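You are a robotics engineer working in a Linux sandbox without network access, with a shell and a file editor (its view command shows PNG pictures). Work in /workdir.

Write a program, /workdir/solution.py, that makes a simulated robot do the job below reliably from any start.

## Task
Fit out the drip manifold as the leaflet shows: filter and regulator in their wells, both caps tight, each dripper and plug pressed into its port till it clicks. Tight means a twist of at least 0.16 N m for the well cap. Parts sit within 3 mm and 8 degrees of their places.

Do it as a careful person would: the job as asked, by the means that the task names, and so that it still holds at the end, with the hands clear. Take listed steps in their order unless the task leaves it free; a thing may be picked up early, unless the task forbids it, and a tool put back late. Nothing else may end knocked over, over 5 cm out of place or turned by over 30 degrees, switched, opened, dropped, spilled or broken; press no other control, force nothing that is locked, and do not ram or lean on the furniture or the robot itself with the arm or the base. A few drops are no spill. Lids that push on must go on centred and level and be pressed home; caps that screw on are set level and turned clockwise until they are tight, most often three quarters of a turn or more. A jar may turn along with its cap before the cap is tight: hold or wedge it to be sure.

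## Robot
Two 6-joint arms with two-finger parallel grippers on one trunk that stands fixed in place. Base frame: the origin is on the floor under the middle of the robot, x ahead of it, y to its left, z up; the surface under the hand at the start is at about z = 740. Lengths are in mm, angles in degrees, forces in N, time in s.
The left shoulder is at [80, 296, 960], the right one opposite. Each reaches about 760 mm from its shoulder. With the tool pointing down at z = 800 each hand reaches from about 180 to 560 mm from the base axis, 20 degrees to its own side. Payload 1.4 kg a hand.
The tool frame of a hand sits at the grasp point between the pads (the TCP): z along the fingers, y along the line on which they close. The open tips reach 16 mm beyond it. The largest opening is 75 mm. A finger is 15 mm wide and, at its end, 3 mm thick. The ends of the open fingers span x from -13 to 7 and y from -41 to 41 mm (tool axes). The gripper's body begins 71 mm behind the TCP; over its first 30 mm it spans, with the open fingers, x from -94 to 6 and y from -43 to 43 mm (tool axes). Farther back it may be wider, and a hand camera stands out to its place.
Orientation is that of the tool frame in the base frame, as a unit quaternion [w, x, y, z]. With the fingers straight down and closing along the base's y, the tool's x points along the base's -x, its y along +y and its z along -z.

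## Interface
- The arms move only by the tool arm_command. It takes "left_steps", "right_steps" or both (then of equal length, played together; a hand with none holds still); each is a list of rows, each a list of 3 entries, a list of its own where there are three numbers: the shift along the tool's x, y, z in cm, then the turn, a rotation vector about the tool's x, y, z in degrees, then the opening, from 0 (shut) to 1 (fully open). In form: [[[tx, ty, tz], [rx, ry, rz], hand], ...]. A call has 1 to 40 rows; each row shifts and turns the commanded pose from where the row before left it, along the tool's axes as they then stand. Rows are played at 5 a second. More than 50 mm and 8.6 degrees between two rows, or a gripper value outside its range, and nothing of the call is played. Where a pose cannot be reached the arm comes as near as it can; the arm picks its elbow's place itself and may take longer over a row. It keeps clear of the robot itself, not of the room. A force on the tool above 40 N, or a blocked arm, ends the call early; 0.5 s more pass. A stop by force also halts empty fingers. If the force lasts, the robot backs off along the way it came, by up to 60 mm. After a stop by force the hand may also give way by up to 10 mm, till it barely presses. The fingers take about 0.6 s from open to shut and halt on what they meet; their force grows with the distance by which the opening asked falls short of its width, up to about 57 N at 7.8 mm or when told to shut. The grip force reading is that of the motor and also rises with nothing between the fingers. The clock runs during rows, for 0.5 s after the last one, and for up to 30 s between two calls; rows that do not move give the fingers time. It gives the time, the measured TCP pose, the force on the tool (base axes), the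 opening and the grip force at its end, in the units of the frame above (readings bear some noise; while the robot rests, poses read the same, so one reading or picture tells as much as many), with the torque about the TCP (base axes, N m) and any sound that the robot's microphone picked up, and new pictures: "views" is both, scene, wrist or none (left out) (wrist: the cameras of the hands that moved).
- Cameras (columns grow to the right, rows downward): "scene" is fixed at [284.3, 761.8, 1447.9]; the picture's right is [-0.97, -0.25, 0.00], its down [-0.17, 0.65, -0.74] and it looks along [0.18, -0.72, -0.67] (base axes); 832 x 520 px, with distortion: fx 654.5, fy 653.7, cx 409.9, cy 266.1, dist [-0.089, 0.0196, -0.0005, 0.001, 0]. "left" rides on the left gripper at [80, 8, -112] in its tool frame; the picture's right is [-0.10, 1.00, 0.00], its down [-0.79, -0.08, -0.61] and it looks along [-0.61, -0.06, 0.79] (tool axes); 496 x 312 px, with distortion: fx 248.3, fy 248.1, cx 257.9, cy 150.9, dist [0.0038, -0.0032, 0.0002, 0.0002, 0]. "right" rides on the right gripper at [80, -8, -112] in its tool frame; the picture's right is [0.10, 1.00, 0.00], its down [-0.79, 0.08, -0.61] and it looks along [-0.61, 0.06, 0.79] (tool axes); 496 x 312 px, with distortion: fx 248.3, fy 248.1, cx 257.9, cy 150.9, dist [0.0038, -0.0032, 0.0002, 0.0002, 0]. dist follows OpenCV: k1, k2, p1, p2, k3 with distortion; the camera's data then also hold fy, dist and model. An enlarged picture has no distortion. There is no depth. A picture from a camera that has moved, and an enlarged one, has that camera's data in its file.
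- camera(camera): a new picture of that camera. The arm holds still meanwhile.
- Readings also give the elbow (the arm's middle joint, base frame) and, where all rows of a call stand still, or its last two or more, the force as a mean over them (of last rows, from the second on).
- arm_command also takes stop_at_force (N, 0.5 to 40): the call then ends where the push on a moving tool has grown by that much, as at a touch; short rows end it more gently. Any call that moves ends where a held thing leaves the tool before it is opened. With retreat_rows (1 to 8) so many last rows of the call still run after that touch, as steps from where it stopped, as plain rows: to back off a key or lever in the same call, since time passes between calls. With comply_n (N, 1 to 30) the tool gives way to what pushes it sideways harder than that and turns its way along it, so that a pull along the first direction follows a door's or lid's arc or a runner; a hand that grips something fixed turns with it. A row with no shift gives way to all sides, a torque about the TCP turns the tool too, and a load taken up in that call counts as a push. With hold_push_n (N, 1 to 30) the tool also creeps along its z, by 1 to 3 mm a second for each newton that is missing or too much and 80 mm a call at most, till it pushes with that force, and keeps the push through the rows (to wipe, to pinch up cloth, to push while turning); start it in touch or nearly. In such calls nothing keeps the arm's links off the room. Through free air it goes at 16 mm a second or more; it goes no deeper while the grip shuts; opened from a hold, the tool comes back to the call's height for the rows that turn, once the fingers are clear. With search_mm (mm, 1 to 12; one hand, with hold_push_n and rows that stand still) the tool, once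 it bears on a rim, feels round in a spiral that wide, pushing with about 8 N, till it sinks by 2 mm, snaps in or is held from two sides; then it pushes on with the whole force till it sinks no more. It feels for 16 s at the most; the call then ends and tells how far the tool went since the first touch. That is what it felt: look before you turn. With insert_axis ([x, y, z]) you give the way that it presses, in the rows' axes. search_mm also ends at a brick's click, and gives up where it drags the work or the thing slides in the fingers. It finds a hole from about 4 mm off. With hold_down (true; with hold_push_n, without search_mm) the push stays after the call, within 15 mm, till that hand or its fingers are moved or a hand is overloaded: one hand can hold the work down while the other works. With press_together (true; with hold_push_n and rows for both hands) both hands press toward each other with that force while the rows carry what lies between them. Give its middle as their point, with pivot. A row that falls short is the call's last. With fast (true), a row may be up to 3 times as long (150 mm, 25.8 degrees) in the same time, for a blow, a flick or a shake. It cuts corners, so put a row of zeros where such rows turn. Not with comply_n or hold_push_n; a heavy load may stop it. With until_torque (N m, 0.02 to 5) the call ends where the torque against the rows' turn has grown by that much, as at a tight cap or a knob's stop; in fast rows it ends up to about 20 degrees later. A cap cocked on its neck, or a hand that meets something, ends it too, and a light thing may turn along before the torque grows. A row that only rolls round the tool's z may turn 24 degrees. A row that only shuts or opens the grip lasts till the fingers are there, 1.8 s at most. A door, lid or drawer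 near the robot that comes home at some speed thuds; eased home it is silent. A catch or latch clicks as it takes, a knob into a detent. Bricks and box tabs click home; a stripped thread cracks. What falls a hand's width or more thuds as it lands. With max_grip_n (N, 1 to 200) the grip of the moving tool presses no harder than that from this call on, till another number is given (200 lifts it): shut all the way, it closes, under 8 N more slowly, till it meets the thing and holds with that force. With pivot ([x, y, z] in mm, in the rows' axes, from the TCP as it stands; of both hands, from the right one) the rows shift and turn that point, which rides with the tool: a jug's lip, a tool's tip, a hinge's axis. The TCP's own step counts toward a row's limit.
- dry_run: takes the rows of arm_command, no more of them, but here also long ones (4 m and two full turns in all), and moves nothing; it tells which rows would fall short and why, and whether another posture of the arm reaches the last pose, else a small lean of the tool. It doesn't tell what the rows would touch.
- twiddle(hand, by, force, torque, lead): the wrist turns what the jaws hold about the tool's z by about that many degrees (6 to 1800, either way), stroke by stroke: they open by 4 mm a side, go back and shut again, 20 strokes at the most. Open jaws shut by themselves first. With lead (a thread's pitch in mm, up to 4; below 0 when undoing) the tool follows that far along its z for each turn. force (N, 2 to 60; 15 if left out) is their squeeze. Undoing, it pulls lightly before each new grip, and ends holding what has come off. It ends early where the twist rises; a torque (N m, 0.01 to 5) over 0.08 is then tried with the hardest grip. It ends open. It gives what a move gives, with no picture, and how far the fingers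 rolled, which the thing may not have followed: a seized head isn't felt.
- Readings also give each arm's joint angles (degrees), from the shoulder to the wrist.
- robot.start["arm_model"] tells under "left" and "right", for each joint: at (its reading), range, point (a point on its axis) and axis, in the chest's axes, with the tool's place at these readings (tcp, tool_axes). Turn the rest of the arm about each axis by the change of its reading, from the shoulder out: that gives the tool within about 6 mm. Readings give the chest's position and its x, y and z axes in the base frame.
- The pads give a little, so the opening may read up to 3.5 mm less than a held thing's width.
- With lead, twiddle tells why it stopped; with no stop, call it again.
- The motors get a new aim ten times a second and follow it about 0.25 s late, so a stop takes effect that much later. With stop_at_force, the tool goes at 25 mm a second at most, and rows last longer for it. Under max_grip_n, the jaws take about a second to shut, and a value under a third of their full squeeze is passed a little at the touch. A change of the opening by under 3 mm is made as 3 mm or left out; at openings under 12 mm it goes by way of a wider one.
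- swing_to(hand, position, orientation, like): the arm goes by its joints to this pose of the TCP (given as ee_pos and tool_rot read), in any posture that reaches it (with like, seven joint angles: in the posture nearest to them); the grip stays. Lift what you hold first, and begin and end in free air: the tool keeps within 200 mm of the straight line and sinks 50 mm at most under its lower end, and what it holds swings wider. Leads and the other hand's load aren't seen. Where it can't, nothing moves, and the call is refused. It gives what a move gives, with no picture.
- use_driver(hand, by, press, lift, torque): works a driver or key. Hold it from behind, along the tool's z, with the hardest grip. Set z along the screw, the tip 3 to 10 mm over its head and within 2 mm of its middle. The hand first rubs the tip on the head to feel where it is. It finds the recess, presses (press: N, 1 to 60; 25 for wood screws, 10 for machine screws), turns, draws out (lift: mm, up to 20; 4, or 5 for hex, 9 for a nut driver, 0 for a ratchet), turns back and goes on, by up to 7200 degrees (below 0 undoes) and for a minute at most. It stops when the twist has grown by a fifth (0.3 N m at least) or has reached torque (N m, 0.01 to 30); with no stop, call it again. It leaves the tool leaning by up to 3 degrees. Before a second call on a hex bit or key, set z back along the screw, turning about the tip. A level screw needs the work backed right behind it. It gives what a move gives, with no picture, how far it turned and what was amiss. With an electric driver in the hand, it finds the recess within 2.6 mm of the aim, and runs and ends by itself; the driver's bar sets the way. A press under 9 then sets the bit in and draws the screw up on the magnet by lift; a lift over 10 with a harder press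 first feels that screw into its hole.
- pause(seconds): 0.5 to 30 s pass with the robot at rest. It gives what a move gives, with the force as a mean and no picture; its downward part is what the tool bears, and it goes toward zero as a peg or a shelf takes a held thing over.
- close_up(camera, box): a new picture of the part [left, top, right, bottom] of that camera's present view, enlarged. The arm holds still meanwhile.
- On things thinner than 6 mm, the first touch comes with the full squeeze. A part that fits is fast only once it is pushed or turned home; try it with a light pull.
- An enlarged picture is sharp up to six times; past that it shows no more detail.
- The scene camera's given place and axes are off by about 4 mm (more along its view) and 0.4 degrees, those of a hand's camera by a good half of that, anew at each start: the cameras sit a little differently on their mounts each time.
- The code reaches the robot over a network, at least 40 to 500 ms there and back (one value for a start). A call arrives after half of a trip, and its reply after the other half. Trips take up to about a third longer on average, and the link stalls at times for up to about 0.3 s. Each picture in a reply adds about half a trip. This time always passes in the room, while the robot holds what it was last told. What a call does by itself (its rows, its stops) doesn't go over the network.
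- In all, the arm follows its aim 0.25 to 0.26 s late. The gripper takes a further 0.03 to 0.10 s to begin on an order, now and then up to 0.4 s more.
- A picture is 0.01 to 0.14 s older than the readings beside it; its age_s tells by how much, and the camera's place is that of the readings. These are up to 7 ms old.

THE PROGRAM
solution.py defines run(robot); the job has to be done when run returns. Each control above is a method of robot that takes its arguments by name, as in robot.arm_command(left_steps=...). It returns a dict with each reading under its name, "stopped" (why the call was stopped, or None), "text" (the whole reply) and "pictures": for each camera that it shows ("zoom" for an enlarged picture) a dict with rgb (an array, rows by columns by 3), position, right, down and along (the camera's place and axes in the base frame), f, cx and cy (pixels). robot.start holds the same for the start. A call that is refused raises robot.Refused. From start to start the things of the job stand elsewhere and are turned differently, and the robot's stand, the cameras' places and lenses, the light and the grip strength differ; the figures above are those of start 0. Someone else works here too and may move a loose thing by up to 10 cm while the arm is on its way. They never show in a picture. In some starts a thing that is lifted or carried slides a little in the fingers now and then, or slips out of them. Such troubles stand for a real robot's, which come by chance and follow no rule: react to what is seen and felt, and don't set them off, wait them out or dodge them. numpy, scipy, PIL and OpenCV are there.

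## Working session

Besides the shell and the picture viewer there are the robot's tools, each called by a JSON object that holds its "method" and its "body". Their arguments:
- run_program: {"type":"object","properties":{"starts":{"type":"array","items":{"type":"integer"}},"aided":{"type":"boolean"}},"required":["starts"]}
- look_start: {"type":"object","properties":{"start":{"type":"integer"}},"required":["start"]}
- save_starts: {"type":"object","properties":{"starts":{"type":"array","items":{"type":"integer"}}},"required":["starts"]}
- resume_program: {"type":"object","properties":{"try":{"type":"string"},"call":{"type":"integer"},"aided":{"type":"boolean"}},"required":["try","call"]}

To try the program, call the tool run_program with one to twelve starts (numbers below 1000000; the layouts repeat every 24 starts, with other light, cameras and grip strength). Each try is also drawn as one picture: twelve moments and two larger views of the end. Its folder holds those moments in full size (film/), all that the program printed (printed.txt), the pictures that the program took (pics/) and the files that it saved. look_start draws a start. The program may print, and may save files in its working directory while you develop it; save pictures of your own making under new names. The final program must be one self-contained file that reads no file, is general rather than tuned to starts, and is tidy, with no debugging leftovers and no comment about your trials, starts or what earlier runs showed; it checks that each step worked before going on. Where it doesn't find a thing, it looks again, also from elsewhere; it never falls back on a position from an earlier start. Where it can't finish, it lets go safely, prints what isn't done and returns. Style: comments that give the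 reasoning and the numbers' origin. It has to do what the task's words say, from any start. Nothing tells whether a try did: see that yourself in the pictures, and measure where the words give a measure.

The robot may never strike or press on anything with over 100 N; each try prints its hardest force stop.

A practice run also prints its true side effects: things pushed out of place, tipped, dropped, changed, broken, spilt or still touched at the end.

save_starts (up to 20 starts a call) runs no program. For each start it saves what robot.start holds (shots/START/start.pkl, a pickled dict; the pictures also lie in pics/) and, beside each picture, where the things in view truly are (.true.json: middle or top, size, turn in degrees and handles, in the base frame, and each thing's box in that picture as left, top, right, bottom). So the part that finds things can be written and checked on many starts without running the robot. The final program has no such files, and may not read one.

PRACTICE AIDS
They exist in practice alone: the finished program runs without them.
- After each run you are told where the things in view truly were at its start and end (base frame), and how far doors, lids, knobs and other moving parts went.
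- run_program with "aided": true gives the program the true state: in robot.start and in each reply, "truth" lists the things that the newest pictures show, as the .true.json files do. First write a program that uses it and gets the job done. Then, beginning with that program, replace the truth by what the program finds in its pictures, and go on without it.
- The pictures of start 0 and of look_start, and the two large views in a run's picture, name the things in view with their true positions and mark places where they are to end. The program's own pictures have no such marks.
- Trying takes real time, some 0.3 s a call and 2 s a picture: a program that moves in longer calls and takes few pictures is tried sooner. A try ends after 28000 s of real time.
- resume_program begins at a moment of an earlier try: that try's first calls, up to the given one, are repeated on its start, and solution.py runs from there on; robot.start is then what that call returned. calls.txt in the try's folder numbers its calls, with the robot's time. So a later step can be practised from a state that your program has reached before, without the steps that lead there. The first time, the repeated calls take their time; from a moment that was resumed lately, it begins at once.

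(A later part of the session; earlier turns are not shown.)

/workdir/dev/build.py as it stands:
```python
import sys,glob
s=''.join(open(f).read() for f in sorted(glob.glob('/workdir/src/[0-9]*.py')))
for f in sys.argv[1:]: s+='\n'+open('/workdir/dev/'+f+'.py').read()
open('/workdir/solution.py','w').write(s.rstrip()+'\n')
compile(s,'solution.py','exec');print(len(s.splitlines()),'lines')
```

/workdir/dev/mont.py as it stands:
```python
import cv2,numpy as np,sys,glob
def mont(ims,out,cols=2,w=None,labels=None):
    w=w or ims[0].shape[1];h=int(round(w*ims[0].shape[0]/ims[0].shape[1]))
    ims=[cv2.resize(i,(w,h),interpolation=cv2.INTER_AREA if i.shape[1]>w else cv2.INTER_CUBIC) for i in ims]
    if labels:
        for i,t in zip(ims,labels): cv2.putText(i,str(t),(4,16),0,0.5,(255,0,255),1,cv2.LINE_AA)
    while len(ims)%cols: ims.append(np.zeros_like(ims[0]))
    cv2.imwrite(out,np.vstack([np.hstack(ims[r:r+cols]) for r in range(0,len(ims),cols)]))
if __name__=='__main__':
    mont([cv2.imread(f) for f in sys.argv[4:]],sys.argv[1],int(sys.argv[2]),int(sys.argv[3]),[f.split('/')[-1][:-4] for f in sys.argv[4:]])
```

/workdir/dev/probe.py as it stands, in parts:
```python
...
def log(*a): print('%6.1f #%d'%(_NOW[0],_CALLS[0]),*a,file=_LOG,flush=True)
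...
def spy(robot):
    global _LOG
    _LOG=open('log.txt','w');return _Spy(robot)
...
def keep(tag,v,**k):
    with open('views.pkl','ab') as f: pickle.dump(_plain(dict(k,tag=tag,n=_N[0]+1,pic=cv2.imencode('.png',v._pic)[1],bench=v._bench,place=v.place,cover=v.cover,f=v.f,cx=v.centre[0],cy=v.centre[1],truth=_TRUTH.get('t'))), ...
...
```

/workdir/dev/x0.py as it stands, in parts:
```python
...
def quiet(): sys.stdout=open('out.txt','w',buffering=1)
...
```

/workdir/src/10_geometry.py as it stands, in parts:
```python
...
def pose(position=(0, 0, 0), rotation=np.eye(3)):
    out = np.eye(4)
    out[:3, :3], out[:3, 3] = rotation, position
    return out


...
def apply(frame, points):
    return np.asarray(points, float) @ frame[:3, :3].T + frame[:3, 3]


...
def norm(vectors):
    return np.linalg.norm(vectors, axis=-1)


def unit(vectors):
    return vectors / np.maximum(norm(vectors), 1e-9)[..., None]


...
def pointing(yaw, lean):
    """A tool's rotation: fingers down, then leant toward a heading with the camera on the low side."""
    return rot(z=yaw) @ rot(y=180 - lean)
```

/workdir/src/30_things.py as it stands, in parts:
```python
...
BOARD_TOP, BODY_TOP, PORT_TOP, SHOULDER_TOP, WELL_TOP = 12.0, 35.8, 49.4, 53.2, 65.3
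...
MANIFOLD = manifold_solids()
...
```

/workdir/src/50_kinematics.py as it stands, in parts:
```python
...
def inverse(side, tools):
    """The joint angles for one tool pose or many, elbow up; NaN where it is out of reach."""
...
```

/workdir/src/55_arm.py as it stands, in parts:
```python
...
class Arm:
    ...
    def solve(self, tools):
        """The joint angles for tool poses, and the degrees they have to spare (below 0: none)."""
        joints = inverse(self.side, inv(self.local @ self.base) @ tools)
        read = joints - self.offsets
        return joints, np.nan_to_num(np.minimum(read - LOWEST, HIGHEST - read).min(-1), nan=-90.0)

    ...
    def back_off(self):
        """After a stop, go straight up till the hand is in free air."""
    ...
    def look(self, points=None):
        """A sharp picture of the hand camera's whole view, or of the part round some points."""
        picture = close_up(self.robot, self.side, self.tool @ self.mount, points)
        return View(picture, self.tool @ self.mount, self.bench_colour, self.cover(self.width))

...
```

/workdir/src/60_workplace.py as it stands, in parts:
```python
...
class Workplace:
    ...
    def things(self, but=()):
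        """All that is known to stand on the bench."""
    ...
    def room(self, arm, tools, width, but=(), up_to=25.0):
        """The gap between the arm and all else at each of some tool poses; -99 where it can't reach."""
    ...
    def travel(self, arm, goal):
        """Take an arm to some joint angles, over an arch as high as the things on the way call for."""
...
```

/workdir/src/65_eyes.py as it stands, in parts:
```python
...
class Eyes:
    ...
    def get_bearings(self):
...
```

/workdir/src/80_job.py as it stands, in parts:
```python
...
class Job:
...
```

```bash
cd /workdir && cat src/75_hands.py src/80_job.py; cat dev/trace.py dev/x0.py dev/probe.py
```

```text
# --------------------------------------------------------------------------------------
# The hands' work. Each step checks its own outcome and raises a Setback where it failed.
# --------------------------------------------------------------------------------------

# Where to try for a port, in mm from where it is seen. Its chamfer takes a barb from 2 mm off.
SEARCH = [np.zeros(3)] * 2 + [radius * rot(z=turn)[0] for radius in (1.5, 2.8) for turn in (0, 180, 60, 240, 120, 300)]
THREAD_PITCH, THREAD_LENGTH = 3.0, 9.0      # mm, from how a cap sinks as it is turned
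# 0.16 N m are asked for. The rest covers the wrist's friction, which wavers by 0.1 N m; the pads slip at 0.9.
TIGHT = 0.45


class Hands:
    def __init__(self, place, eyes):
        self.place, self.eyes = place, eyes

    def come_over(self, arm, tool, height=HOVER):
        arm.local = np.eye(4)
        self.place.travel(arm, arm.solve(raised(tool, height))[0])

    def close_round(self, arm, tool, force=200):
        """Down over a part, with a halt above it to line up, and shut: gently first, so that it isn't flicked away."""
        if arm.tool[2, 3] > tool[2, 3] + 25:
            arm.move(raised(tool, 22), 8)
            arm.settle(raised(tool, 22), 2.0)
        arm.move(tool, 5)
        arm.settle(tool, 1.3)
        arm.set_fingers(0, min(force, 25))
        arm.set_fingers(0, force)

    def let_go(self, arm):
        """Unwind the joints first, or the hand would spring when the fingers open."""
        arm.follow([arm.joints] * 2, touching=True)
        arm.held = None
        arm.set_fingers(arm.width + 12)
        arm.move(raised(arm.tool, HOVER), 10)

    def pick_up(self, part, hold):
        arm = hold.arm
        arm.opening = hold.opening
        self.come_over(arm, hold.tool)
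        # Close to the board, what counts is the place of the part and the fingers against the board's.
        if Body(MANIFOLD, self.place.manifold).distance(part.middle[None], 99)[0] < 30:
            self.eyes.correct_near(arm, part.middle)
        tool = self.eyes.look_again(arm, part) @ hold.tool
        if self.place.room(arm, np.array([tool, raised(tool, 22)]), hold.opening, [part]).min() < -3:
            raise Setback(f"the {part.kind.name} lies otherwise than it seemed")
        self.close_round(arm, tool, 25 if hold.grip.skew else 200)
        grip = inv(arm.tool) @ part.place
        arm.held, arm.grip = part, pose((0, hold.grip.pose[1, 3] - grip[1, 3], 0)) @ grip
        self.taken_at = arm.tool
        arm.move(raised(arm.tool, HOVER), 10)
        self.eyes.check_hold(arm)

    def hold_for(self, arm, goal):
        """How to set the held part at a goal, as it now sits in the fingers."""
        return hold_to_set(self.place, arm, arm.held, goal, Grip(1, arm.grip, arm.width + 1, None, None))

    def set_down(self, arm, goal=None):
        """Lay the held part on the bench: at a goal, else at any free place, else where it came from."""
        part, hold = arm.held, NO_HOLD if goal is None else self.hold_for(arm, goal)
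        if not hold.merit:
            hold = max((self.hold_for(arm, goal) for goal in free_places(self.place, part)), key=lambda hold: hold.merit)
        tool = hold.tool if hold.merit else raised(self.taken_at, 3)
        self.come_over(arm, tool)
        arm.move(raised(tool, 8), 10)
        arm.settle(raised(tool, 8), 3.0)
        arm.move(raised(tool, -3), 4, touching=True)
        part.place = raised(tool, -3) @ arm.grip
        self.let_go(arm)
        self.eyes.look_again(arm, part)

    def line_up(self, arm, seat):
        """Bring the held part 10 mm above a seat's mouth and measure both with the same camera.
        Gives the tool pose at which the part is in the seat."""
        for _ in range(3):
            hold = self.hold_for(arm, seat.rest)
            if not hold.merit:
                break
            self.come_over(arm, hold.tool, seat.depth + 30)
            arm.move(raised(hold.tool, seat.depth + 10), 8)
            seen = self.eyes.check_hold(arm)
            now = hold.tool @ arm.grip
            if seen and angle(now[:3, 2], UP) < 3:
                self.eyes.correct_near(arm, seat.mouth)
                return pose(seat.rest[:3, 3] - now[:3, 3]) @ about(now[:3, 3], align(now[:3, 2], UP)) @ hold.tool
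        raise Setback(f"the {arm.held.kind.name} sits badly in the fingers")

    def insert(self, arm, seat):
        """Set the held part into its seat with a light hand."""
        def height():
            return (arm.tool @ arm.grip - seat.rest)[2, 3]

        for i, aside in enumerate(SEARCH):
            if i % 4 == 0:
                tool = self.line_up(arm, seat)
            # On the last millimetres only the shoulder moves, so no other joint can jerk the part aside.
            down = np.eye(6)[1] / -jacobian(arm.side, arm.joints)[2, 1]
            hover = arm.tool_at(arm.solve(pose(aside + seat.depth * UP) @ tool)[0] - 3 * down)
            arm.move(hover, 8)
            arm.settle(hover, 0.8, arm.grip[:3, 3])
            arm.follow([arm.joints + (height() - seat.depth + more) * down for more in (0, 2, 4)], push=1.5)
            # A cap sinks too little to be felt; whether it sits right is seen afterwards.
            if height() < seat.depth - 3 or seat.kind is CAP:
                break
        else:
            raise Setback(f"the {seat.kind.name} doesn't go in")
        clicks, seat.part = arm.clicks, arm.held
        seat.part.place, arm.held = seat.rest, None
        for push in (3, 6):
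            if height() > 1:
                arm.move(pose(aside) @ tool, 5, push=push)
        seat.fast = arm.clicks > clicks and seat.fastening == "press"
        self.let_go(arm)

    def press(self, seat):
        """Take a dripper or plug from above, where the wrist is over it and doesn't give way, and push till it clicks."""
        upright = [grip._replace(merit=grip.merit * (1 - abs(grip.lean - 12) / 50))
                   for grip in grips(seat.kind) if 0 < grip.lean < 40 and not grip.skew]
        hold = best_take(self.place, seat.part, seat.rest, dict.fromkeys(self.place.arms, upright))
        if not hold.merit:
            raise Setback(f"no hand gets above the {seat.kind.name}")
        arm = hold.arm
        arm.opening = hold.opening
        self.come_over(arm, hold.tool)
        self.eyes.correct_near(arm, seat.mouth)
        clicks = arm.clicks
        self.close_round(arm, hold.tool)
        joints, top = arm.joints, arm.tool[2, 3]
        # A fit takes up to 25 N, and friction swallows some. At a reading of 40 N the robot would back off.
        for push in range(14, 45, 5):
            if arm.clicks > clicks or arm.width < 2 or arm.tool[2, 3] < top - 6 or norm(arm.reply[arm.side + "_force"]) > 34:
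                break
            arm.follow([joints] * 2, push=push)
        seat.fast = arm.clicks > clicks
        self.let_go(arm)
        if not seat.fast:
            raise Setback(f"the {seat.kind.name} didn't click")

    def plan_stroke(self, seat):
        """The arm and its poses, 3 degrees apart, for the longest clockwise stroke round a cap.
        At a lean of 15 degrees the wrist is right above the cap and hardly moves."""
        strokes = []
        for arm in self.place.arms:
            for lean in range(10, 41, 5):
                tools = np.array([pose(seat.home[:3, 3] + 22 * UP, pointing(-turn, lean)) for turn in range(0, 720, 3)])
                joints, spare = arm.solve(tools)
                clear = (self.place.room(arm, tools, 62, [seat.part]) > 3) & (spare > 4) & (joints[:, 2] > 42)
                runs = np.split(tools, np.flatnonzero(~clear | (np.diff(joints[:, 5], prepend=0) < 0)))
                stroke = max(runs, key=len)[1:]
                strokes.append((len(stroke) * (1 - abs(lean - 15) / 50), arm, stroke))
        return max(strokes, key=lambda choice: choice[0])[1:]

    def screw(self, seat):
        """Turn a cap clockwise, stroke by stroke, till it resists."""
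        arm, stroke = self.plan_stroke(seat)
        height, twists = (seat.part.place - seat.home)[2, 3], []
        arm.opening = 62
        self.come_over(arm, raised(stroke[-1], height))
        self.eyes.correct_near(arm, seat.mouth)
        arm.move(raised(stroke[-1], height + 3), 8)
        while not seat.fast and height > -THREAD_LENGTH / 2:
            arm.set_fingers(62)
            back = arm.solve(raised(stroke[::3], max(height, 0) + 2))[0][::-1]
            arm.follow(back)
            # What the wrist reads while it turns in free air is its own friction.
            arm.follow(back[-2:-1])
            twists.append(arm.reply[arm.side + "_moment"][2])
            self.close_round(arm, raised(stroke[3], max(height, 0)))
            if abs(arm.width - 2 * CAP.radius) > 5:
                break
            start, turn, twist = arm.tool, 0, 0
            while turn < 3 * (len(stroke) - 4) and not seat.fast:
                # The twist rises over the last 20 degrees, so steps of 12 can't pass it by.
                turn = min(turn + (12 if twist < 0.12 else 2), 3 * (len(stroke) - 4))
                arm.move(raised(about(seat.mouth, rot(z=-turn)) @ start, -THREAD_PITCH * turn / 360), 16, push=3)
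                twist = arm.reply[arm.side + "_moment"][2] - np.median(twists)
                seat.fast = twist > TIGHT
            height -= THREAD_PITCH * turn / 360
            arm.follow([arm.joints], touching=True)
        seat.part.place = seat.home if seat.fast else seat.rest
        self.let_go(arm)
        if not seat.fast:
            raise Setback("a cap doesn't get tight")

    def recover(self):
        """After a setback: hands empty and in free air."""
        for arm in self.place.arms:
            if arm.held is None and arm.opening == 0:
                arm.set_fingers(arm.width + 12)
            if arm.stopped:
                arm.back_off()
            elif self.place.room(arm, arm.tool[None], arm.width)[0] < 8:
                arm.move(raised(arm.tool, HOVER), 10)
            if arm.held is not None:
                self.eyes.check_hold(arm)
                self.set_down(arm)


# --------------------------------------------------------------------------------------
# The job.
# --------------------------------------------------------------------------------------

# The leaflet's steps in their order. Its view from above and the labels on the board give the
# ports, which are counted from the wells.
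STEPS = [(FILTER, [FILTER_WELL]), (REGULATOR, [REGULATOR_WELL]), (CAP, [FILTER_WELL, REGULATOR_WELL]),
         (RED_DRIPPER, [NEAR_PORTS[0], FAR_PORTS[2]]), (GREEN_DRIPPER, [FAR_PORTS[0], NEAR_PORTS[3]]),
         (BLUE_DRIPPER, [NEAR_PORTS[1], FAR_PORTS[3]]), (PLUG, [FAR_PORTS[1], NEAR_PORTS[2]])]


class Seat:
    """Where a part belongs: its pose when it is home, and when it has only been set in."""

    def __init__(self, kind, spot, manifold):
        self.kind, self.spot, self.part, self.fast, self.done = kind, spot, None, False, False
        self.fastening, mouth, home, proud = (
            (None, WELL_TOP, 25.5, 0.0) if kind in (FILTER, REGULATOR) else
            ("screw", WELL_TOP, 54.0, THREAD_LENGTH) if kind is CAP else ("press", PORT_TOP, 40.5, 1.2))
        self.home, self.rest = (manifold @ pose((*spot, height)) for height in (home, home + proud))
        self.mouth, self.depth = apply(manifold, (*spot, mouth)), mouth - home - proud


class Job:
    def __init__(self, robot):
        self.place = Workplace(robot)
        self.eyes = Eyes(self.place)
        self.hands = Hands(self.place, self.eyes)
        self.troubles, self.seats = (Setback, robot.Refused), []

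    def measure(self, arm, seat):
        """How well a picture bears out a part in its seat, and its pose there."""
        view = self.eyes.correct_near(arm, seat.mouth + 10 * UP)
        freedom = Freedom(seat.mouth, (1, 1, 3), (3, 3, 0.1))
        fits = [(*fit_edges([view], seat.kind.at(start), freedom, self.place.things([seat.part]), 3, 1), start)
                for start in (seat.home, seat.rest, raised(seat.home, 5))]
        motion, quality, start = max(fits, key=lambda fit: fit[1])
        return quality, motion @ start

    def inspect(self, seat):
        """Look whether a part sits in its seat as it should by now; in doubt, once more from a better place."""
        part = seat.part
        arm = min(self.place.arms, key=lambda arm: norm(arm.tool[:3, 3] - seat.mouth))
        for again in (False, True):
            arm = self.eyes.face(seat.mouth, 200) or arm if again else arm
            quality, part.place = self.measure(arm, seat)
            off = inv(seat.home) @ part.place
            home = seat.fast or not seat.fastening
            highest = 2.5 if home else (seat.rest - seat.home)[2, 3] + (1.8 if seat.kind is CAP else 5)
            if quality > FAIR_FIT and norm(off[:2, 3]) < 2.5 and angle(off[:3, 2], UP) < 6 and off[2, 3] < highest:
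                part.place, seat.done = seat.home if home else raised(seat.home, off[2, 3]), home
                return
        seat.part, seat.fast, seat.done = None, False, False
        if quality < FAIR_FIT:
            self.eyes.lose(part, "isn't in its seat")
        raise Setback(f"a {seat.kind.name} doesn't sit right")

    def loose(self, kind):
        return [part for part in self.place.parts if part.kind is kind and all(seat.part is not part for seat in self.seats)]

    def fetch(self, seats):
        """Bring a part to one of some seats, or to a place from which it can be brought there."""
        place, kind = self.place, seats[0].kind
        if self.eyes.missing():
            self.eyes.seek()
        if not self.loose(kind):
            raise Setback(f"no {kind.name} is to be seen")
        pairs = [(part, seat, grips_at_seat(place, part, seat.rest)) for part in self.loose(kind) for seat in seats]
        take, part, seat = max(((best_take(place, part, part.place, choices), part, seat) for part, seat, choices in pairs),
                               key=lambda choice: choice[0].merit)
        shifts = [] if take.merit > 0.35 else ranked(plan_shifting(place, part, choices) for part, _, choices in pairs[::len(seats)])
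        if shifts and shifts[0].merit > take.merit:
            self.hands.pick_up(shifts[0].part, shifts[0].take)
            self.hands.set_down(shifts[0].take.arm, shifts[0].goal)
        elif take.merit:
            self.hands.pick_up(part, take)
            self.hands.insert(take.arm, seat)
        else:
            raise Setback(f"no hand gets at the {kind.name}")

    def fill(self, seats):
        """Work on one of the leaflet's steps till it is done, starting afresh after each setback."""
        setbacks, shaken = 0, False
        for _ in range(30):
            left = [seat for seat in seats if not seat.done]
            if not shaken and (not left or setbacks > 10):
                return
            try:
                begun = [seat for seat in left if seat.part is not None]
                if shaken:
                    self.hands.recover()
                elif not begun:
                    self.fetch(left)
                else:
                    self.inspect(begun[0])
                    if not begun[0].done:
                        getattr(self.hands, begun[0].fastening)(begun[0])
                shaken = False
            except self.troubles as trouble:
                print("Setback:", trouble)
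                setbacks, shaken = setbacks + 1, True

    def do(self):
        self.eyes.get_bearings()
        self.seats = [Seat(kind, spot, self.place.manifold) for kind, spots in STEPS for spot in spots]
        for kind, _ in STEPS:
            self.fill([seat for seat in self.seats if seat.kind is kind])
        for arm in self.place.arms:
            self.place.travel(arm, parked(arm))


def run(robot):
    job = Job(robot)
    job.do()
    left = [seat.kind.name for seat in job.seats if not seat.done]
    print("Not fitted: " + ", ".join(left) if left else "All parts are fitted.")
# ---- development trace of the job
def _wrap(cls,name,pre=None,post=None):
    f=getattr(cls,name)
    def g(s,*a,**k):
        st=pre(s,*a,**k) if pre else None
        try: r=f(s,*a,**k)
        except Setback as e:
            if not hasattr(e,'_l'): e._l=1;log('SETBACK in',name,':',e)
            raise
        if post: post(s,r,st,*a,**k)
        return r
    setattr(cls,name,g)
def _T(kind,near):
    T=[t for t in _TRUTH.get('t') or [] if t['name']==_KEY[kind.name]]
    if not T: return ''
    t=min(T,key=lambda t:norm(t['centre']-near));return 'TRUE %s y%.0f t%.0f'%(t['centre'],t['yaw'],t['tilt'])
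def _hd(h): T=h.tool;return '%.2f %s L%.0f sl%.0f g%s sk%s open%.0f q%s'%(h.merit,h.arm.side,np.degrees(np.arctan2(-T[2,0],-T[2,2])),np.degrees(np.arcsin(T[2,1])),h.grip.lean,h.grip.skew,h.opening,h.arm.solve(T)[0].round())
def _busy(kind): _TRUTH['busy']=_KEY[kind.name]
_wrap(Hands,'pick_up',lambda s,p,h:(_busy(p.kind),log('PICK',p.kind.name,p.middle.round(),_hd(h))),lambda s,r,st,p,h:log('  picked w %.1f/%.1f F %.0f'%(h.arm.width,h.grip.width,h.arm.reply[h.arm.side+'_gripper_force']),'vs plan',apply(h.arm.grip,p.kind.middle)-apply(h.grip.pose,p.kind.middle),'%.1f deg'%angle(h.arm.grip[:3,2],h.grip.pose[:3,2])))
_wrap(Hands,'set_down',lambda s,a,g=None:log('SET DOWN',None if g is None else g[:3,3].round()))
_SEAT=[None]
def _ins(s,a,seat): _SEAT[0]=seat;log('INSERT',seat.kind.name,seat.spot,_hd(s.hold_for(a,seat.rest)) if s.hold_for(a,seat.rest).merit else 'NO HOLD');_TRIES[0]=0
_TRIES=[0]
def _ins2(s,r,st,a,seat): _SEAT[0]=None;log('  inserted tries',_TRIES[0],'fast',seat.fast,_T(seat.kind,seat.mouth))
_wrap(Hands,'insert',_ins,_ins2)
def _fol(a,r,st,path,push=0,**k):
    if push and push!=3 or push and _SEAT[0]:
        e=''
        if _SEAT[0] and push<10: e=inv(pose(_SEAT[0].rest[:3,3]))@a.tool@a.grip;e='%s -> %s tilt %.1f %s'%(st.round(1),e[:3,3].round(1),angle(e[:3,2],UP),_T(_SEAT[0].kind,_SEAT[0].mouth));_TRIES[0]+=push==1.5
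        log('  push',push,e or a.tool[:3,3],a.reply[a.side+'_force'])
    elif push: _TW.append(a.reply[a.side+'_moment'][2])
_TW=[]
_wrap(Arm,'follow',lambda a,*x,**k:(a.tool@a.grip-_SEAT[0].rest)[:3,3] if _SEAT[0] and a.grip is not None else np.zeros(3),_fol)
def _set(a,r,st,goal,within,point=(0,0,0)):
    if _CALLS[0]-st>5: log('  settle n',_CALLS[0]-st,within,apply(goal,point)-apply(a.tool,point),rotvec(goal@inv(a.tool)),'lags',a.lags.round(1).tolist())
_wrap(Arm,'settle',lambda *a,**k:_CALLS[0],_set)
_wrap(Hands,'press',lambda s,seat:(_SEAT.__setitem__(0,None),log('PRESS',seat.kind.name)))
_wrap(Hands,'screw',lambda s,seat:(_SEAT.__setitem__(0,None),_TW.clear(),log('SCREW stroke',3*len(s.plan_stroke(seat)[1]))),lambda s,r,st,seat:log('  twists n',len(_TW),'median %.2f'%np.median(_TW),_TW[-12:]))
_wrap(Hands,'recover',lambda s:(_SEAT.__setitem__(0,None),log('RECOVER')))
_LV=[None]
_wrap(Arm,'look',None,lambda a,r,st,*x:_LV.__setitem__(0,r))
def _ch(s,r,g,a):
    k=a.held.kind;keep('hand',_LV[0],kind=k.name,grip=g,others=s.place.things().moved(inv(a.tool)));log('  inhand',r,'q %.2f'%_Q[0],'moved',apply(a.grip,k.middle)-apply(g,k.middle),'%.1f deg'%angle(a.grip[:3,2],g[:3,2]),'w %.1f'%a.width,shot(_LV[0],k.at(a.grip),'hand'))
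_wrap(Eyes,'check_hold',lambda s,a:a.grip,_ch)
def _me(s,r,st,a,seat):
    e=inv(seat.home)@r[1];log('  measure',seat.kind.name,'q %.2f'%r[0],e[:3,3],'tilt %.1f'%angle(e[:3,2],UP),_T(seat.kind,seat.mouth),shot(_LV[0],seat.kind.at(r[1]),'seat'))
_wrap(Job,'measure',None,_me)
for _n in ('inspect','fetch'): _wrap(Job,_n)
_wrap(Eyes,'seek',lambda s:log('SEEK',[k.name for k in s.missing()]))
def _gb(s,r,st):
    log('BEARINGS missing',[k.name for k in s.missing()],'M',s.place.manifold[:2,3],'%.1f'%heading(s.place.manifold[:,0]))
    for a in s.place.arms: log('  arm',a.side,apply(a.base,shoulder(a.side))-shoulder(a.side),a.offsets,a.mount[:3,3],a.lags.round(1).tolist())
_wrap(Eyes,'get_bearings',None,_gb)
_run=run
def run(robot):
    t0=_t.time();_run(spy(robot));log('END real %.0f s cpu %.0f s pics %d'%(_t.time()-t0,_t.process_time(),_PIC[0]))
import sys,pickle
np.set_printoptions(precision=2,suppress=True,linewidth=190)
def quiet(): sys.stdout=open('out.txt','w',buffering=1)
def extra(r): return [x for x in r['text'].split('\n') if not x.startswith(('left_','right_','chest','time')) and 'joints allow' not in x]
DOWN=np.diag([-1.,1,-1])
def toolR(az,tilt=0,roll=0): return rot(z=az)@rot(y=-tilt)@DOWN@rot(z=roll)
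def jgo(a,q,speed=6):
    if np.ndim(q)==2:
        q,sp=a.solve(q);assert sp>-1,(q,sp)
    q0=a.joints;n=int(abs(q-q0).max()/speed*1.3)+2
    a.follow([q0+(q-q0)*(1-np.cos(np.pi*(i+1)/n))/2 for i in range(n)])
def park(a): jgo(a,np.array([85*OUTWARD[a.side],-5,105,70,0,0.]))
# ---- development probe: logs and overlays
import time as _t, os as _os
_N=[0];_ROBOT=[None];_TRUTH={};_NOW=[0.]
def _draw(v,B,gap=1.):
    im=np.clip(v.rgb[:,:,::-1]*[118,135,145],0,255).astype(np.uint8).copy()
    if B.pieces:
        for u in v.project(B.edges(v.eye,gap)[0]):
            if abs(u).max()<3000: cv2.circle(im,tuple((u*16).astype(int)),8,(0,255,0),-1,cv2.LINE_AA,4)
    return im
def shot(v,B,tag,gap=1.):
    _N[0]+=1;cv2.imwrite('o%03d_%s.jpg'%(_N[0],tag.replace(' ','_')),_draw(v,B,gap));return 'o%03d'%_N[0]
def log(*a): print('%6.1f #%d'%(_NOW[0],_CALLS[0]),*a,file=_LOG,flush=True)
_PIC=[0];_LOG=None;_CALLS=[0]
_KEY={'red dripper':'red dripper','green dripper':'green dripper','blue dripper':'blue dripper','plug':'blanking plug','filter':'mesh filter','regulator':'pressure regulator','cap':'well cap'}
def truth_of(kind,place):
    if place is None: return ''
    m=apply(place,kind.middle);T=[t for t in _TRUTH.get('t') or [] if t['name']==_KEY[kind.name]]
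    s='at %s yaw %.0f tilt %.1f'%(m.round(1),heading(place[:,2]),angle(place[:3,2],UP))
    if T:
        t=min(T,key=lambda t:norm(t['centre']-m));s+=' | TRUE err %s yaw %s tilt %s'%((m-t['centre']).round(1),t['yaw'],t['tilt'])
    return s
class _Spy:
    def __init__(s,r): s._r=r;s.start=r.start;s.Refused=r.Refused
    def __getattr__(s,n):
        def f(**k):
            r=getattr(s._r,n)(**k);_CALLS[0]+=1;_NOW[0]=r.get('time',_NOW[0])
            if n=='close_up':_PIC[0]+=1
            if r.get('truth'):
                _TRUTH['t']=r['truth'];S=_TRUTH.setdefault('seen',{})
                for t in r['truth']:
                    key=(*t['centre'],t['yaw'],t['tilt']);L=S.setdefault(t['name'],[])
                    if key not in L:
                        if len(L)>=(2 if t['name'][:3] in 'red gre blu bla wel' else 1) and t['name']!=_TRUTH.get('busy'): log('   CHANGED',t['name'],key)
                        L.append(key)
            if n!='close_up':
                e=[x for x in extra(r) if x and not x.startswith('truth')]
                if e or r['stopped']: log('   <',n,r['stopped'] or '',e)
            return r
        return f
def spy(robot):
    global _LOG
    _LOG=open('log.txt','w');return _Spy(robot)
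_frp=fit_resting_part
def fit_resting_part(view,kind,near,others,*a,**k):
    keep('rest',view,kind=kind.name,near=near,others=others)
    p,q=_frp(view,kind,near,others,*a,**k)
    log('rest',kind.name,'q %.2f'%q,truth_of(kind,p),shot(view,kind.at(p) if p is not None else Body(),'rest_%s_%.2f'%(kind.name,q)))
    return p,q
_sm=Eyes.sight_manifold
def _sight(s,view,freedom,others,*a,**k):
    p0=view.place;ok=_sm(s,view,freedom,others,*a,**k);m=view.place@inv(p0)
    log('sight',ok,'q %.2f'%_Q[0],apply(m,freedom.pivot)-freedom.pivot,rotvec(m),shot(view,s.place.things(),'man_%.2f'%_Q[0],2.5));return ok
Eyes.sight_manifold=_sight
_fe=fit_edges;_Q=[0]
def fit_edges(*a,**k):
    r=_fe(*a,**k);_Q[0]=r[1];return r
_vi=View.__init__
def _vinit(s,picture,place,bench,*a,**k):
    _vi(s,picture,place,bench,*a,**k);s._pic=picture['rgb'];s._bench=bench
View.__init__=_vinit
def keep(tag,v,**k):
    with open('views.pkl','ab') as f: pickle.dump(_plain(dict(k,tag=tag,n=_N[0]+1,pic=cv2.imencode('.png',v._pic)[1],bench=v._bench,place=v.place,cover=v.cover,f=v.f,cx=v.centre[0],cy=v.centre[1],truth=_TRUTH.get('t'))),f)
def _plain(x):
    if isinstance(x,dict): return {k:_plain(v) for k,v in x.items()}
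    if isinstance(x,Body): return ('Body',[(type(s).__name__,dict(c=s.hull.points,p=s.paint) if isinstance(s,Hull) else s.__dict__,pl) for s,pl in x.pieces])
    if isinstance(x,Freedom): return ('Freedom',x.__dict__)
    return x
```

```bash
cd /workdir && ls runs | tail -8; cat dev/common.py; grep -n "sight\|arm \|BEAR" runs/020_start2/log.txt | head -40 | cut -c1-220
```

```text
014_start0
015_start0
016_start0
017_start0
018_start0
019_start0
020_start0
020_start2
import pickle,json,glob,sys,time,os
for _f in sorted(glob.glob('/workdir/src/[0-9]*.py')): exec(compile(open(_f).read(),_f,'exec'))
from mont import mont
np.set_printoptions(precision=2,suppress=True,linewidth=170)
def things(s):
    T={}
    for c in ('scene','left','right'):
        for t in json.load(open(f'/workdir/shots/{s%24}/pics/000_{c}.true.json'))['things']: T[(t['name'],tuple(t['centre']))]=t
    return list(T.values())
def trueM(s):
    b=[t for t in things(s) if t['name']=='dripper block'][0]
    return pose(np.array(b['centre'])-[0,0,9],rot(z=b['yaw']+90))@pose([-10,280,0])
def draw(v,B,s=1,gap=1.5,im=None,col=(0,255,0)):
    if im is None: im=cv2.resize(np.clip(v.rgb[:,:,::-1]*[118,135,145],0,255).astype(np.uint8),None,fx=s,fy=s,interpolation=cv2.INTER_CUBIC).copy()
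    if B.pieces:
      X,_=B.edges(v.eye,gap)
      for u in v.project(X):
        if abs(u).max()<3000: cv2.circle(im,tuple((((u+.5)*s-.5)*16).astype(int)),9,col,-1,cv2.LINE_AA,4)
    return im
def undist(d):
    d=dict(d);K=np.array([[d['f'],0,d['cx']],[0,d['fy'],d['cy']],[0,0,1]]);K2=K.copy();K2[1,1]=d['f']
    d['rgb']=cv2.undistort(d['rgb'],K,np.array(d.pop('dist')),None,K2);return d
KIND={'red':RED_DRIPPER,'gre':GREEN_DRIPPER,'blu':BLUE_DRIPPER,'bla':PLUG,'mes':FILTER,'pre':REGULATOR,'wel':CAP}
def _unplain(x):
    if isinstance(x,dict): return {k:_unplain(v) for k,v in x.items()}
    if isinstance(x,tuple) and isinstance(x[0],str) and x[0]=='Freedom':
        f=Freedom.__new__(Freedom);f.__dict__=x[1];return f
    if isinstance(x,tuple) and isinstance(x[0],str) and x[0]=='Body':
        B=Body()
        for n,d,pl in x[1]:
            if n=='Hull': s=Hull(d['c'],d['p'])
            else: s=globals()[n].__new__(globals()[n]);s.__dict__=d
            B.pieces.append((s,pl))
        return B
    return x
def kept(run,tag=None):
    f=open(f'{run}/views.pkl','rb')
    while True:
        try:d=pickle.load(f)
        except EOFError:return
        if tag in(None,d['tag']): d['run']=run;yield _unplain(d)
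def view_of(d):
    return View(dict(d,rgb=cv2.imdecode(d['pic'],1)),d['place'],d['bench'],d['cover'])
BYNAME={k.name:k for k in KINDS}
15:  66.0 #37 sight True q 0.76 [-1.13 12.52 10.3 ] [ 1.54 -3.88  1.74] o015
16:  66.0 #37 sight True q 0.84 [5.36 1.84 7.67] [-1.4  -5.14  1.14] o016
17:  66.0 #37 sight True q 0.75 [3.33 7.18 4.73] [ 0.62 -4.06  1.74] o017
18:  66.0 #37 sight True q 0.81 [ 1.24  8.08 11.98] [ 0.33 -4.22  0.88] o018
19:  66.0 #37 sight True q 0.84 [-0.54  2.45  3.01] [-0.31 -4.78  1.67] o019
20:  66.0 #37 sight True q 0.75 [-1.19 12.17  6.94] [ 1.7  -2.89  1.45] o020
21: 104.8 #50 sight True q 0.72 [  2.66   7.4  -14.08] [4.67 5.13 1.03] o021
22: 104.8 #50 sight True q 0.79 [10.95 25.5  -4.58] [6.69 0.33 0.66] o022
23: 104.8 #50 sight True q 0.77 [ 19.15  18.9  -12.44] [6.45 1.58 1.09] o023
24: 104.8 #50 sight True q 0.74 [ 1.76 17.65 -3.8 ] [5.88 3.85 0.91] o024
25: 104.8 #50 sight True q 0.75 [ 11.71  10.62 -18.26] [5.25 4.64 1.73] o025
26: 104.8 #50 sight True q 0.71 [-9.64  6.72 -4.64] [4.11 5.95 0.54] o026
27: 104.8 #50 BEARINGS missing [] M [481.1  -49.02] 0.2
28: 104.8 #50   arm left [ 21.16  -1.08 -18.44] [-0.17  0.31 -3.22  9.79  2.08 -0.94] [  78.11    5.78 -110.43] [[-0.4, -1.0, -1.3, -0.8, -1.3, -0.8], [0.4, 1.6, 1.1, 1.1, 0.6, 1.0]]
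29: 104.8 #50   arm right [-10.82   1.86  -1.15] [ 0.14 -0.48 -0.22 -3.08 -0.89 -1.42] [  81.22   -6.97 -113.83] [[-0.6, -1.2, -1.3, -1.3, -1.2, -0.6], [0.2, 1.4, 1.1, 0.6, 0.7, 1.2]]
37: 147.3 #69 sight False q 0.29 [0. 0. 0.] [0. 0. 0.] o031
42: 161.5 #79 sight False q 0.34 [ 0.  0. -0.] [0. 0. 0.] o032
51: 190.3 #97 sight False q 0.15 [-0.  0.  0.] [0. 0. 0.] o038
58: 218.1 #121 sight False q 0.20 [ 0.  0. -0.] [0. 0. 0.] o040
64: 238.5 #139 sight False q 0.21 [ 0. -0.  0.] [0. 0. 0.] o042
70: 261.4 #158 sight False q 0.17 [-0. -0.  0.] [0. 0. 0.] o043
72: 276.5 #161 sight True q 0.64 [-0.4   0.46  0.53] [-0.22 -0.25 -0.03] o045
77: 294.6 #165 sight False q 0.13 [ 0.  0. -0.] [0. 0. 0.] o047
105: 358.1 #181 sight True q 0.65 [ 1.15 -0.54 -0.16] [-0.01 -0.2   0.06] o052
109: 371.4 #193 sight True q 0.64 [0.11 0.23 1.18] [-0.03 -0.04  0.08] o053
112: 388.9 #197 sight False q 0.06 [-0. -0.  0.] [0. 0. 0.] o055
114: 675.5 #382 sight False q 0.28 [ 0. -0.  0.] [0. 0. 0.] o056
116: 690.7 #385 sight True q 0.58 [-0.45  0.48  0.61] [-0.06 -0.28 -0.04] o058
145: 771.1 #429 sight False q 0.45 [-0. -0.  0.] [0. 0. 0.] o070
153: 792.6 #447 sight False q 0.39 [ 0. -0.  0.] [0. 0. 0.] o071
155: 795.3 #449 sight True q 0.58 [-0.51  0.01 -1.49] [-0.   -0.06  0.04] o073
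160: 810.8 #452 sight True q 0.60 [-0.12 -1.47 -0.01] [-0.05 -0.09 -0.  ] o075
192:1594.0 #783 sight False q 0.08 [0. 0. 0.] [0. 0. 0.] o080
199:1620.5 #806 sight False q 0.15 [0. 0. 0.] [0. 0. 0.] o081
201:1638.1 #810 sight True q 0.69 [ 0.02  0.56 -0.04] [-0.14 -0.18 -0.03] o083
213:1762.5 #866 sight True q 0.80 [-0.99  1.51  0.21] [-0.09 -0.04  0.04] o089
218:1781.5 #882 sight True q 0.85 [ 0.36 -0.51  1.12] [-0.09 -0.21  0.02] o090
221:1788.6 #884 sight True q 0.74 [0.21 0.2  1.85] [ 0.08 -0.24  0.03] o092
224:1801.4 #894 sight True q 0.80 [-0.53 -0.65 -0.65] [-0.09  0.13 -0.09] o093
267:2859.6 #1346 sight False q 0.06 [0. 0. 0.] [0. 0. 0.] o101
```

```bash
cd /workdir && ls runs/020_start2 | grep -v '^o[0-9]' ; head -c 2500 runs/020_start2/printed.txt; echo; head -30 runs/020_start2/calls.txt | cut -c1-200; ls runs/020_start2/pics | head -5; du -sh runs; df -h . | tail -1
```

```text
calls.txt
film
film.png
log.txt
pics
printed.txt
solution.py
views.pkl
Setback: a regulator doesn't sit right
Setback: the regulator lies otherwise than it seemed
Setback: no hand gets at the regulator
Setback: no hand gets at the regulator
Setback: no hand gets at the regulator
Setback: no hand gets at the regulator
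Setback: no hand gets at the regulator
Setback: no hand gets at the regulator
Setback: no hand gets at the regulator
Setback: no hand gets at the regulator
Setback: no hand gets at the regulator
Setback: the cap sits badly in the fingers
Setback: the cap lies otherwise than it seemed
Setback: a cap doesn't sit right
Setback: a cap isn't where it was
Setback: no cap is to be seen
Setback: no cap is to be seen
Setback: no cap is to be seen
Setback: no cap is to be seen
Setback: no cap is to be seen
Setback: no cap is to be seen
Setback: no cap is to be seen
Setback: a red dripper isn't in its seat
Setback: a red dripper isn't where it was
Setback: no red dripper is to be seen
Setback: no red dripper is to be seen
Setback: no red dripper is to be seen
Setback: no red dripper is to be seen
Setback: no red dripper is to be seen
Setback: no red dripper is to be seen
Setback: no red dripper is to be seen
Setback: no red dripper is to be seen
Setback: no red dripper is to be seen
Setback: the green dripper doesn't go in
Setback: a blue dripper isn't where it was
Setback: the plug lies otherwise than it seemed
Setback: the left arm stopped: stopped in row 3 (left hand): the force on the tool passed its limit at 41 N (the readings are from after the stop); the commanded pose is now the measured one
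Setback: the plug didn't click
Setback: a plug isn't in its seat
Setback: a plug isn't in the fingers
Setback: the plug sits badly in the fingers
Setback: the plug sits badly in the fingers
Setback: the plug didn't click
Setback: a plug isn't in its seat
Setback: the plug sits badly in the fingers
Setback: the plug sits badly in the fingers
Not fitted: regulator, cap, red dripper, plug, plug

1 0.7 s swing_to
2 6.7 s arm_command
3 7.5 s swing_to
4 13.2 s arm_command
5 13.3 s close_up
6 13.6 s close_up
7 15.2 s close_up
8 16.1 s close_up
9 16.6 s close_up
10 17.0 s close_up
11 18.4 s close_up
12 19.7 s close_up
13 20.5 s close_up
14 21.2 s close_up
15 22.7 s close_up
16 24.3 s close_up
17 25.8 s close_up
18 27.1 s close_up
19 28.4 s close_up
20 30.0 s close_up
21 30.4 s close_up
22 31.1 s close_up
23 31.5 s close_up
24 31.8 s close_up
25 41.1 s arm_command
26 42.5 s arm_command
27 42.5 s close_up
28 47.3 s arm_command
29 47.4 s close_up
30 51.3 s arm_command
000_left.json
000_left.png
000_right.json
000_right.png
000_scene.json
1.6G	runs
/dev/vda        252G  3.1G   79G   4% /
```

```bash
cd /workdir && cat > dev/x6.py <<'EOF'
def run(robot):
    quiet();robot=spy(robot);job=Job(robot);P,E=job.place,job.eyes
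    E.sight_from_postures=lambda a:None;E.sweep=lambda d:None
    E.get_bearings();out=[]
    for arm in P.arms[::-1]:
        sight=unit(np.array([-0.42,0,0.9]));C=[]
        for target in apply(P.manifold,[(0,-110,BODY_TOP),(0,-20,BODY_TOP),(0,70,BODY_TOP)]):
            for d in (250,330):
                tools=np.array([pose(target,pointing(yaw,lean))@pose(-arm.mount[:3,3]-d*sight) for yaw in range(-180,180,15) for lean in range(-50,71,10)])
                tools=tools[(P.room(arm,tools,75,up_to=50)>40)&(arm.solve(tools)[1]>4)]
                C+=list(arm.solve(tools)[0])
        C=np.array(C);taken=[C[abs(C-arm.joints).max(1).argmin()]]
        for _ in range(17): taken.append(C[norm(C[:,None]-taken).min(1).argmax()])
        for i,q in enumerate(sorted(taken,key=lambda q:q[5])):
            arm.opening=(15,75,30,60)[i%4]
            try: P.travel(arm,q)
            except Setback as e:
                log('SETBACK',e)
                if arm.stopped: arm.back_off()
                continue
            v=arm.look()
            keep('cal',v,side=arm.side,read=arm.read,slack=arm.slack,width=arm.width,mount=arm.mount,M=P.manifold,others=P.things(but=[MANIFOLD]),aim=inverse(arm.side,arm.aim),rising=arm.rising)
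            log(arm.side,q.round())
EOF
export OMP_NUM_THREADS=1 OPENBLAS_NUM_THREADS=1; python dev/build.py x0 probe x6
```

```text
1856 lines
```

{"method": "run_program", "body": {"starts": [2,27,28,30,31,33], "aided": true}}

```text
start 2: the program ran to its end; ended at 199 s after 97 calls; force stops 0; side effects: none; picture: runs/021_start2/film.png
truly, at the start (base frame, mm): mesh filter middle [315.0, 261.0, 767.0], turned -33.0 degrees; pressure regulator middle [711.0, 261.0, 767.0], turned 127.0 degrees; well cap middle [591.0, 66.0, 756.0], turned -156.0 degrees; well cap middle [265.0, -15.0, 756.0], turned 12.0 degrees; red dripper middle [552.0, -440.0, 751.0], turned 133.0 degrees; blue dripper middle [557.0, -247.0, 751.0], turned -5.0 degrees; blanking plug middle [591.0, -45.0, 749.0], turned 75.0 degrees; green dripper middle [352.0, -44.0, 751.0], turned 79.0 degrees; green dripper middle [339.0, -347.0, 751.0], turned -31.0 degrees; blanking plug middle [602.0, -106.0, 749.0], turned -128.0 degrees; red dripper middle [349.0, -91.0, 751.0], turned 56.0 degrees; blue dripper middle [594.0, -412.0, 751.0], turned -11.0 degrees; dripper block middle [490.0, -330.0, 749.0], turned -90.0 degrees
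truly, at the end (base frame, mm): mesh filter middle [315.0, 261.0, 767.0], turned -33.0 degrees; pressure regulator middle [711.0, 261.0, 767.0], turned 127.0 degrees; well cap middle [591.0, 66.0, 756.0], turned -156.0 degrees; well cap middle [265.0, -15.0, 756.0], turned 12.0 degrees; blue dripper middle [557.0, -247.0, 751.0], turned -5.0 degrees; blanking plug middle [591.0, -45.0, 749.0], turned 75.0 degrees; green dripper middle [352.0, -44.0, 751.0], turned 79.0 degrees; green dripper middle [339.0, -347.0, 751.0], turned -31.0 degrees; blanking plug middle [602.0, -106.0, 749.0], turned -128.0 degrees; red dripper middle [349.0, -91.0, 751.0], turned 56.0 degrees; blue dripper middle [594.0, -412.0, 751.0], turned -11.0 degrees; leaflet middle [772.0, -173.0, 873.0], turned -97.0 degrees; dripper block middle [490.0, -330.0, 749.0], turned -90.0 degrees

start 27: the program crashed; ended at 17 s after 8 calls; force stops 0; side effects: none; picture: runs/021_start27/film.png
truly, at the start (base frame, mm): mesh filter middle [337.0, 117.0, 767.0], turned 17.0 degrees; pressure regulator middle [496.0, 390.0, 767.0], turned -67.0 degrees; well cap middle [311.0, 295.0, 756.0], turned 160.0 degrees; well cap middle [422.0, 473.0, 756.0], turned 62.0 degrees; red dripper middle [336.0, -245.0, 751.0], turned -127.0 degrees; blue dripper middle [371.0, -95.0, 751.0], turned 31.0 degrees; blanking plug middle [623.0, -145.0, 749.0], turned 106.0 degrees; green dripper middle [605.0, -83.0, 751.0], turned 100.0 degrees; green dripper middle [350.0, -9.0, 751.0], turned -120.0 degrees; blanking plug middle [647.0, -266.0, 749.0], turned -114.0 degrees; red dripper middle [379.0, -13.0, 751.0], turned 179.0 degrees; blue dripper middle [493.0, -269.0, 751.0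], turned 145.0 degrees; dripper block middle [490.0, -180.0, 749.0], turned -90.0 degrees
truly, at the end (base frame, mm): mesh filter middle [337.0, 117.0, 767.0], turned 17.0 degrees; pressure regulator middle [496.0, 390.0, 767.0], turned -67.0 degrees; well cap middle [311.0, 295.0, 756.0], turned 160.0 degrees; well cap middle [422.0, 473.0, 756.0], turned 62.0 degrees; blue dripper middle [371.0, -95.0, 751.0], turned 31.0 degrees; blanking plug middle [623.0, -145.0, 749.0], turned 106.0 degrees; green dripper middle [605.0, -83.0, 751.0], turned 100.0 degrees; green dripper middle [350.0, -9.0, 751.0], turned -120.0 degrees; blanking plug middle [647.0, -266.0, 749.0], turned -114.0 degrees; red dripper middle [379.0, -13.0, 751.0], turned 179.0 degrees; blue dripper middle [493.0, -269.0, 751.0], turned 145.0 degrees
Traceback (most recent call last):
  File "solution.py", line 1837, in run
    E.get_bearings();out=[]
    ~~~~~~~~~~~~~~^^
  File "solution.py", line 1282, in get_bearings
    raise Setback("the manifold is nowhere to be seen")
<run_path>.Setback: the manifold is nowhere to be seen

start 28: the program ran to its end; ended at 177 s after 97 calls; force stops 0; side effects: none; picture: runs/021_start28/film.png
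truly, at the start (base frame, mm): mesh filter middle [522.0, -43.0, 767.0], turned 45.0 degrees; pressure regulator middle [648.0, -52.0, 767.0], turned -112.0 degrees; well cap middle [570.0, -386.0, 756.0], turned -83.0 degrees; well cap middle [409.0, -190.0, 756.0], turned -104.0 degrees; red dripper middle [320.0, -625.0, 751.0], turned -175.0 degrees; blue dripper middle [146.0, -519.0, 751.0], turned -122.0 degrees; blanking plug middle [313.0, -186.0, 749.0], turned -142.0 degrees; green dripper middle [212.0, -633.0, 751.0], turned 114.0 degrees; green dripper middle [232.0, -328.0, 751.0], turned -62.0 degrees; blanking plug middle [459.0, -467.0, 749.0], turned 137.0 degrees; red dripper middle [399.0, -587.0, 751.0], turned 110.0 degrees; blue dripper middle [328.0, -471.0, 751.0], turned 114.0 degrees; dripper block middle [255.0, -509.0, 749.0], turned -135.0 degrees
truly, at the end (base frame, mm): mesh filter middle [522.0, -43.0, 767.0], turned 45.0 degrees; pressure regulator middle [648.0, -52.0, 767.0], turned -112.0 degrees; well cap middle [570.0, -386.0, 756.0], turned -83.0 degrees; well cap middle [409.0, -190.0, 756.0], turned -104.0 degrees; red dripper middle [320.0, -625.0, 751.0], turned -175.0 degrees; blue dripper middle [146.0, -519.0, 751.0], turned -122.0 degrees; blanking plug middle [313.0, -186.0, 749.0], turned -142.0 degrees; green dripper middle [212.0, -633.0, 751.0], turned 114.0 degrees; green dripper middle [232.0, -328.0, 751.0], turned -62.0 degrees; blanking plug middle [459.0, -467.0, 749.0], turned 137.0 degrees; red dripper middle [399.0, -587.0, 751.0], turned 110.0 degrees; blue dripper middle [328.0, -471.0, 751.0], turned 114.0 degrees; dripper block middle [255.0, -509.0, 749.0], turned -135.0 degrees

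start 30: the program ran to its end; ended at 278 s after 96 calls; force stops 0; side effects: none; picture: runs/021_start30/film.png
truly, at the start (base frame, mm): mesh filter middle [634.0, 253.0, 767.0], turned -170.0 degrees; pressure regulator middle [396.0, 490.0, 767.0], turned 63.0 degrees; well cap middle [455.0, 386.0, 756.0], turned 167.0 degrees; well cap middle [621.0, 91.0, 756.0], turned -74.0 degrees; red dripper middle [341.0, 115.0, 751.0], turned 132.0 degrees; blue dripper middle [414.0, -293.0, 751.0], turned 165.0 degrees; blanking plug middle [471.0, -308.0, 749.0], turned 7.0 degrees; green dripper middle [634.0, -181.0, 751.0], turned -78.0 degrees; green dripper middle [648.0, -139.0, 751.0], turned -75.0 degrees; blanking plug middle [357.0, -219.0, 749.0], turned -34.0 degrees; red dripper middle [464.0, -99.0, 751.0], turned 65.0 degrees; blue dripper middle [622.0, -241.0, 751.0], turned 163.0 degrees; dripper block middle [490.0, -180.0, 749.0], turned -90.0 degrees
truly, at the end (base frame, mm): mesh filter middle [634.0, 253.0, 767.0], turned -170.0 degrees; pressure regulator middle [396.0, 490.0, 767.0], turned 63.0 degrees; well cap middle [455.0, 386.0, 756.0], turned 167.0 degrees; well cap middle [621.0, 91.0, 756.0], turned -74.0 degrees; red dripper middle [341.0, 115.0, 751.0], turned 132.0 degrees; blue dripper middle [414.0, -293.0, 751.0], turned 165.0 degrees; blanking plug middle [471.0, -308.0, 749.0], turned 7.0 degrees; green dripper middle [634.0, -181.0, 751.0], turned -78.0 degrees; green dripper middle [648.0, -139.0, 751.0], turned -75.0 degrees; blanking plug middle [357.0, -219.0, 749.0], turned -34.0 degrees; leaflet middle [802.0, 168.0, 873.0], turned -96.0 degrees; dripper block middle [490.0,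 -180.0, 749.0], turned -90.0 degrees

start 31: the program ran to its end; ended at 290 s after 101 calls; force stops 0; side effects: none; picture: runs/021_start31/film.png
truly, at the start (base frame, mm): mesh filter middle [449.0, 331.0, 767.0], turned -82.0 degrees; pressure regulator middle [443.0, 488.0, 767.0], turned -34.0 degrees; well cap middle [424.0, 253.0, 756.0], turned 140.0 degrees; well cap middle [357.0, 353.0, 756.0], turned -178.0 degrees; red dripper middle [326.0, -45.0, 751.0], turned -62.0 degrees; blue dripper middle [451.0, -322.0, 751.0], turned 156.0 degrees; blanking plug middle [660.0, 25.0, 749.0], turned -52.0 degrees; green dripper middle [588.0, -10.0, 751.0], turned 176.0 degrees; green dripper middle [595.0, -53.0, 751.0], turned 138.0 degrees; blanking plug middle [622.0, -117.0, 749.0], turned -155.0 degrees; red dripper middle [333.0, -218.0, 751.0], turned 54.0 degrees; blue dripper middle [372.0, -16.0, 751.0], turned 65.0 degrees; dripper block middle [490.0, -230.0, 749.0], turned -90.0 degrees
truly, at the end (base frame, mm): mesh filter middle [449.0, 331.0, 767.0], turned -82.0 degrees; pressure regulator middle [443.0, 488.0, 767.0], turned -34.0 degrees; well cap middle [424.0, 253.0, 756.0], turned 140.0 degrees; well cap middle [357.0, 353.0, 756.0], turned -178.0 degrees; red dripper middle [326.0, -45.0, 751.0], turned -62.0 degrees; blue dripper middle [451.0, -322.0, 751.0], turned 156.0 degrees; blanking plug middle [660.0, 25.0, 749.0], turned -52.0 degrees; green dripper middle [588.0, -10.0, 751.0], turned 176.0 degrees; green dripper middle [595.0, -53.0, 751.0], turned 138.0 degrees; blanking plug middle [622.0, -117.0, 749.0], turned -155.0 degrees; red dripper middle [333.0, -218.0, 751.0], turned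 54.0 degrees; blue dripper middle [372.0, -16.0, 751.0], turned 65.0 degrees; leaflet middle [840.0, 80.0, 873.0], turned -91.0 degrees

start 33: the program ran to its end; ended at 241 s after 101 calls; force stops 0; side effects: none; picture: runs/021_start33/film.png
truly, at the start (base frame, mm): mesh filter middle [458.0, 96.0, 767.0], turned -158.0 degrees; pressure regulator middle [597.0, 53.0, 767.0], turned -54.0 degrees; well cap middle [371.0, 236.0, 756.0], turned 51.0 degrees; well cap middle [454.0, 313.0, 756.0], turned -3.0 degrees; red dripper middle [642.0, -225.0, 751.0], turned 144.0 degrees; blue dripper middle [613.0, -176.0, 751.0], turned -55.0 degrees; blanking plug middle [364.0, -204.0, 749.0], turned 18.0 degrees; green dripper middle [613.0, -131.0, 751.0], turned -126.0 degrees; green dripper middle [609.0, -328.0, 751.0], turned -77.0 degrees; blanking plug middle [373.0, -492.0, 749.0], turned 25.0 degrees; red dripper middle [548.0, -461.0, 751.0], turned -25.0 degrees; blue dripper middle [519.0, -300.0, 751.0], turned 29.0 degrees; dripper block middle [490.0, -380.0, 749.0], turned -90.0 degrees
truly, at the end (base frame, mm): mesh filter middle [458.0, 96.0, 767.0], turned -158.0 degrees; pressure regulator middle [597.0, 53.0, 767.0], turned -54.0 degrees; well cap middle [371.0, 236.0, 756.0], turned 51.0 degrees; well cap middle [454.0, 313.0, 756.0], turned -3.0 degrees; red dripper middle [642.0, -225.0, 751.0], turned 144.0 degrees; blue dripper middle [613.0, -176.0, 751.0], turned -55.0 degrees; blanking plug middle [363.0, -105.0, 749.0], turned -169.0 degrees; green dripper middle [613.0, -131.0, 751.0], turned -126.0 degrees; green dripper middle [609.0, -328.0, 751.0], turned -77.0 degrees; blanking plug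 middle [373.0, -492.0, 749.0], turned 25.0 degrees; red dripper middle [548.0, -461.0, 751.0], turned -25.0 degrees; blue dripper middle [519.0, -300.0, 751.0], turned 29.0 degrees; dripper block middle [490.0, -380.0, 749.0], turned -90.0 degrees; leaflet middle [803.0, -152.0, 873.0], turned -95.0 degrees
```

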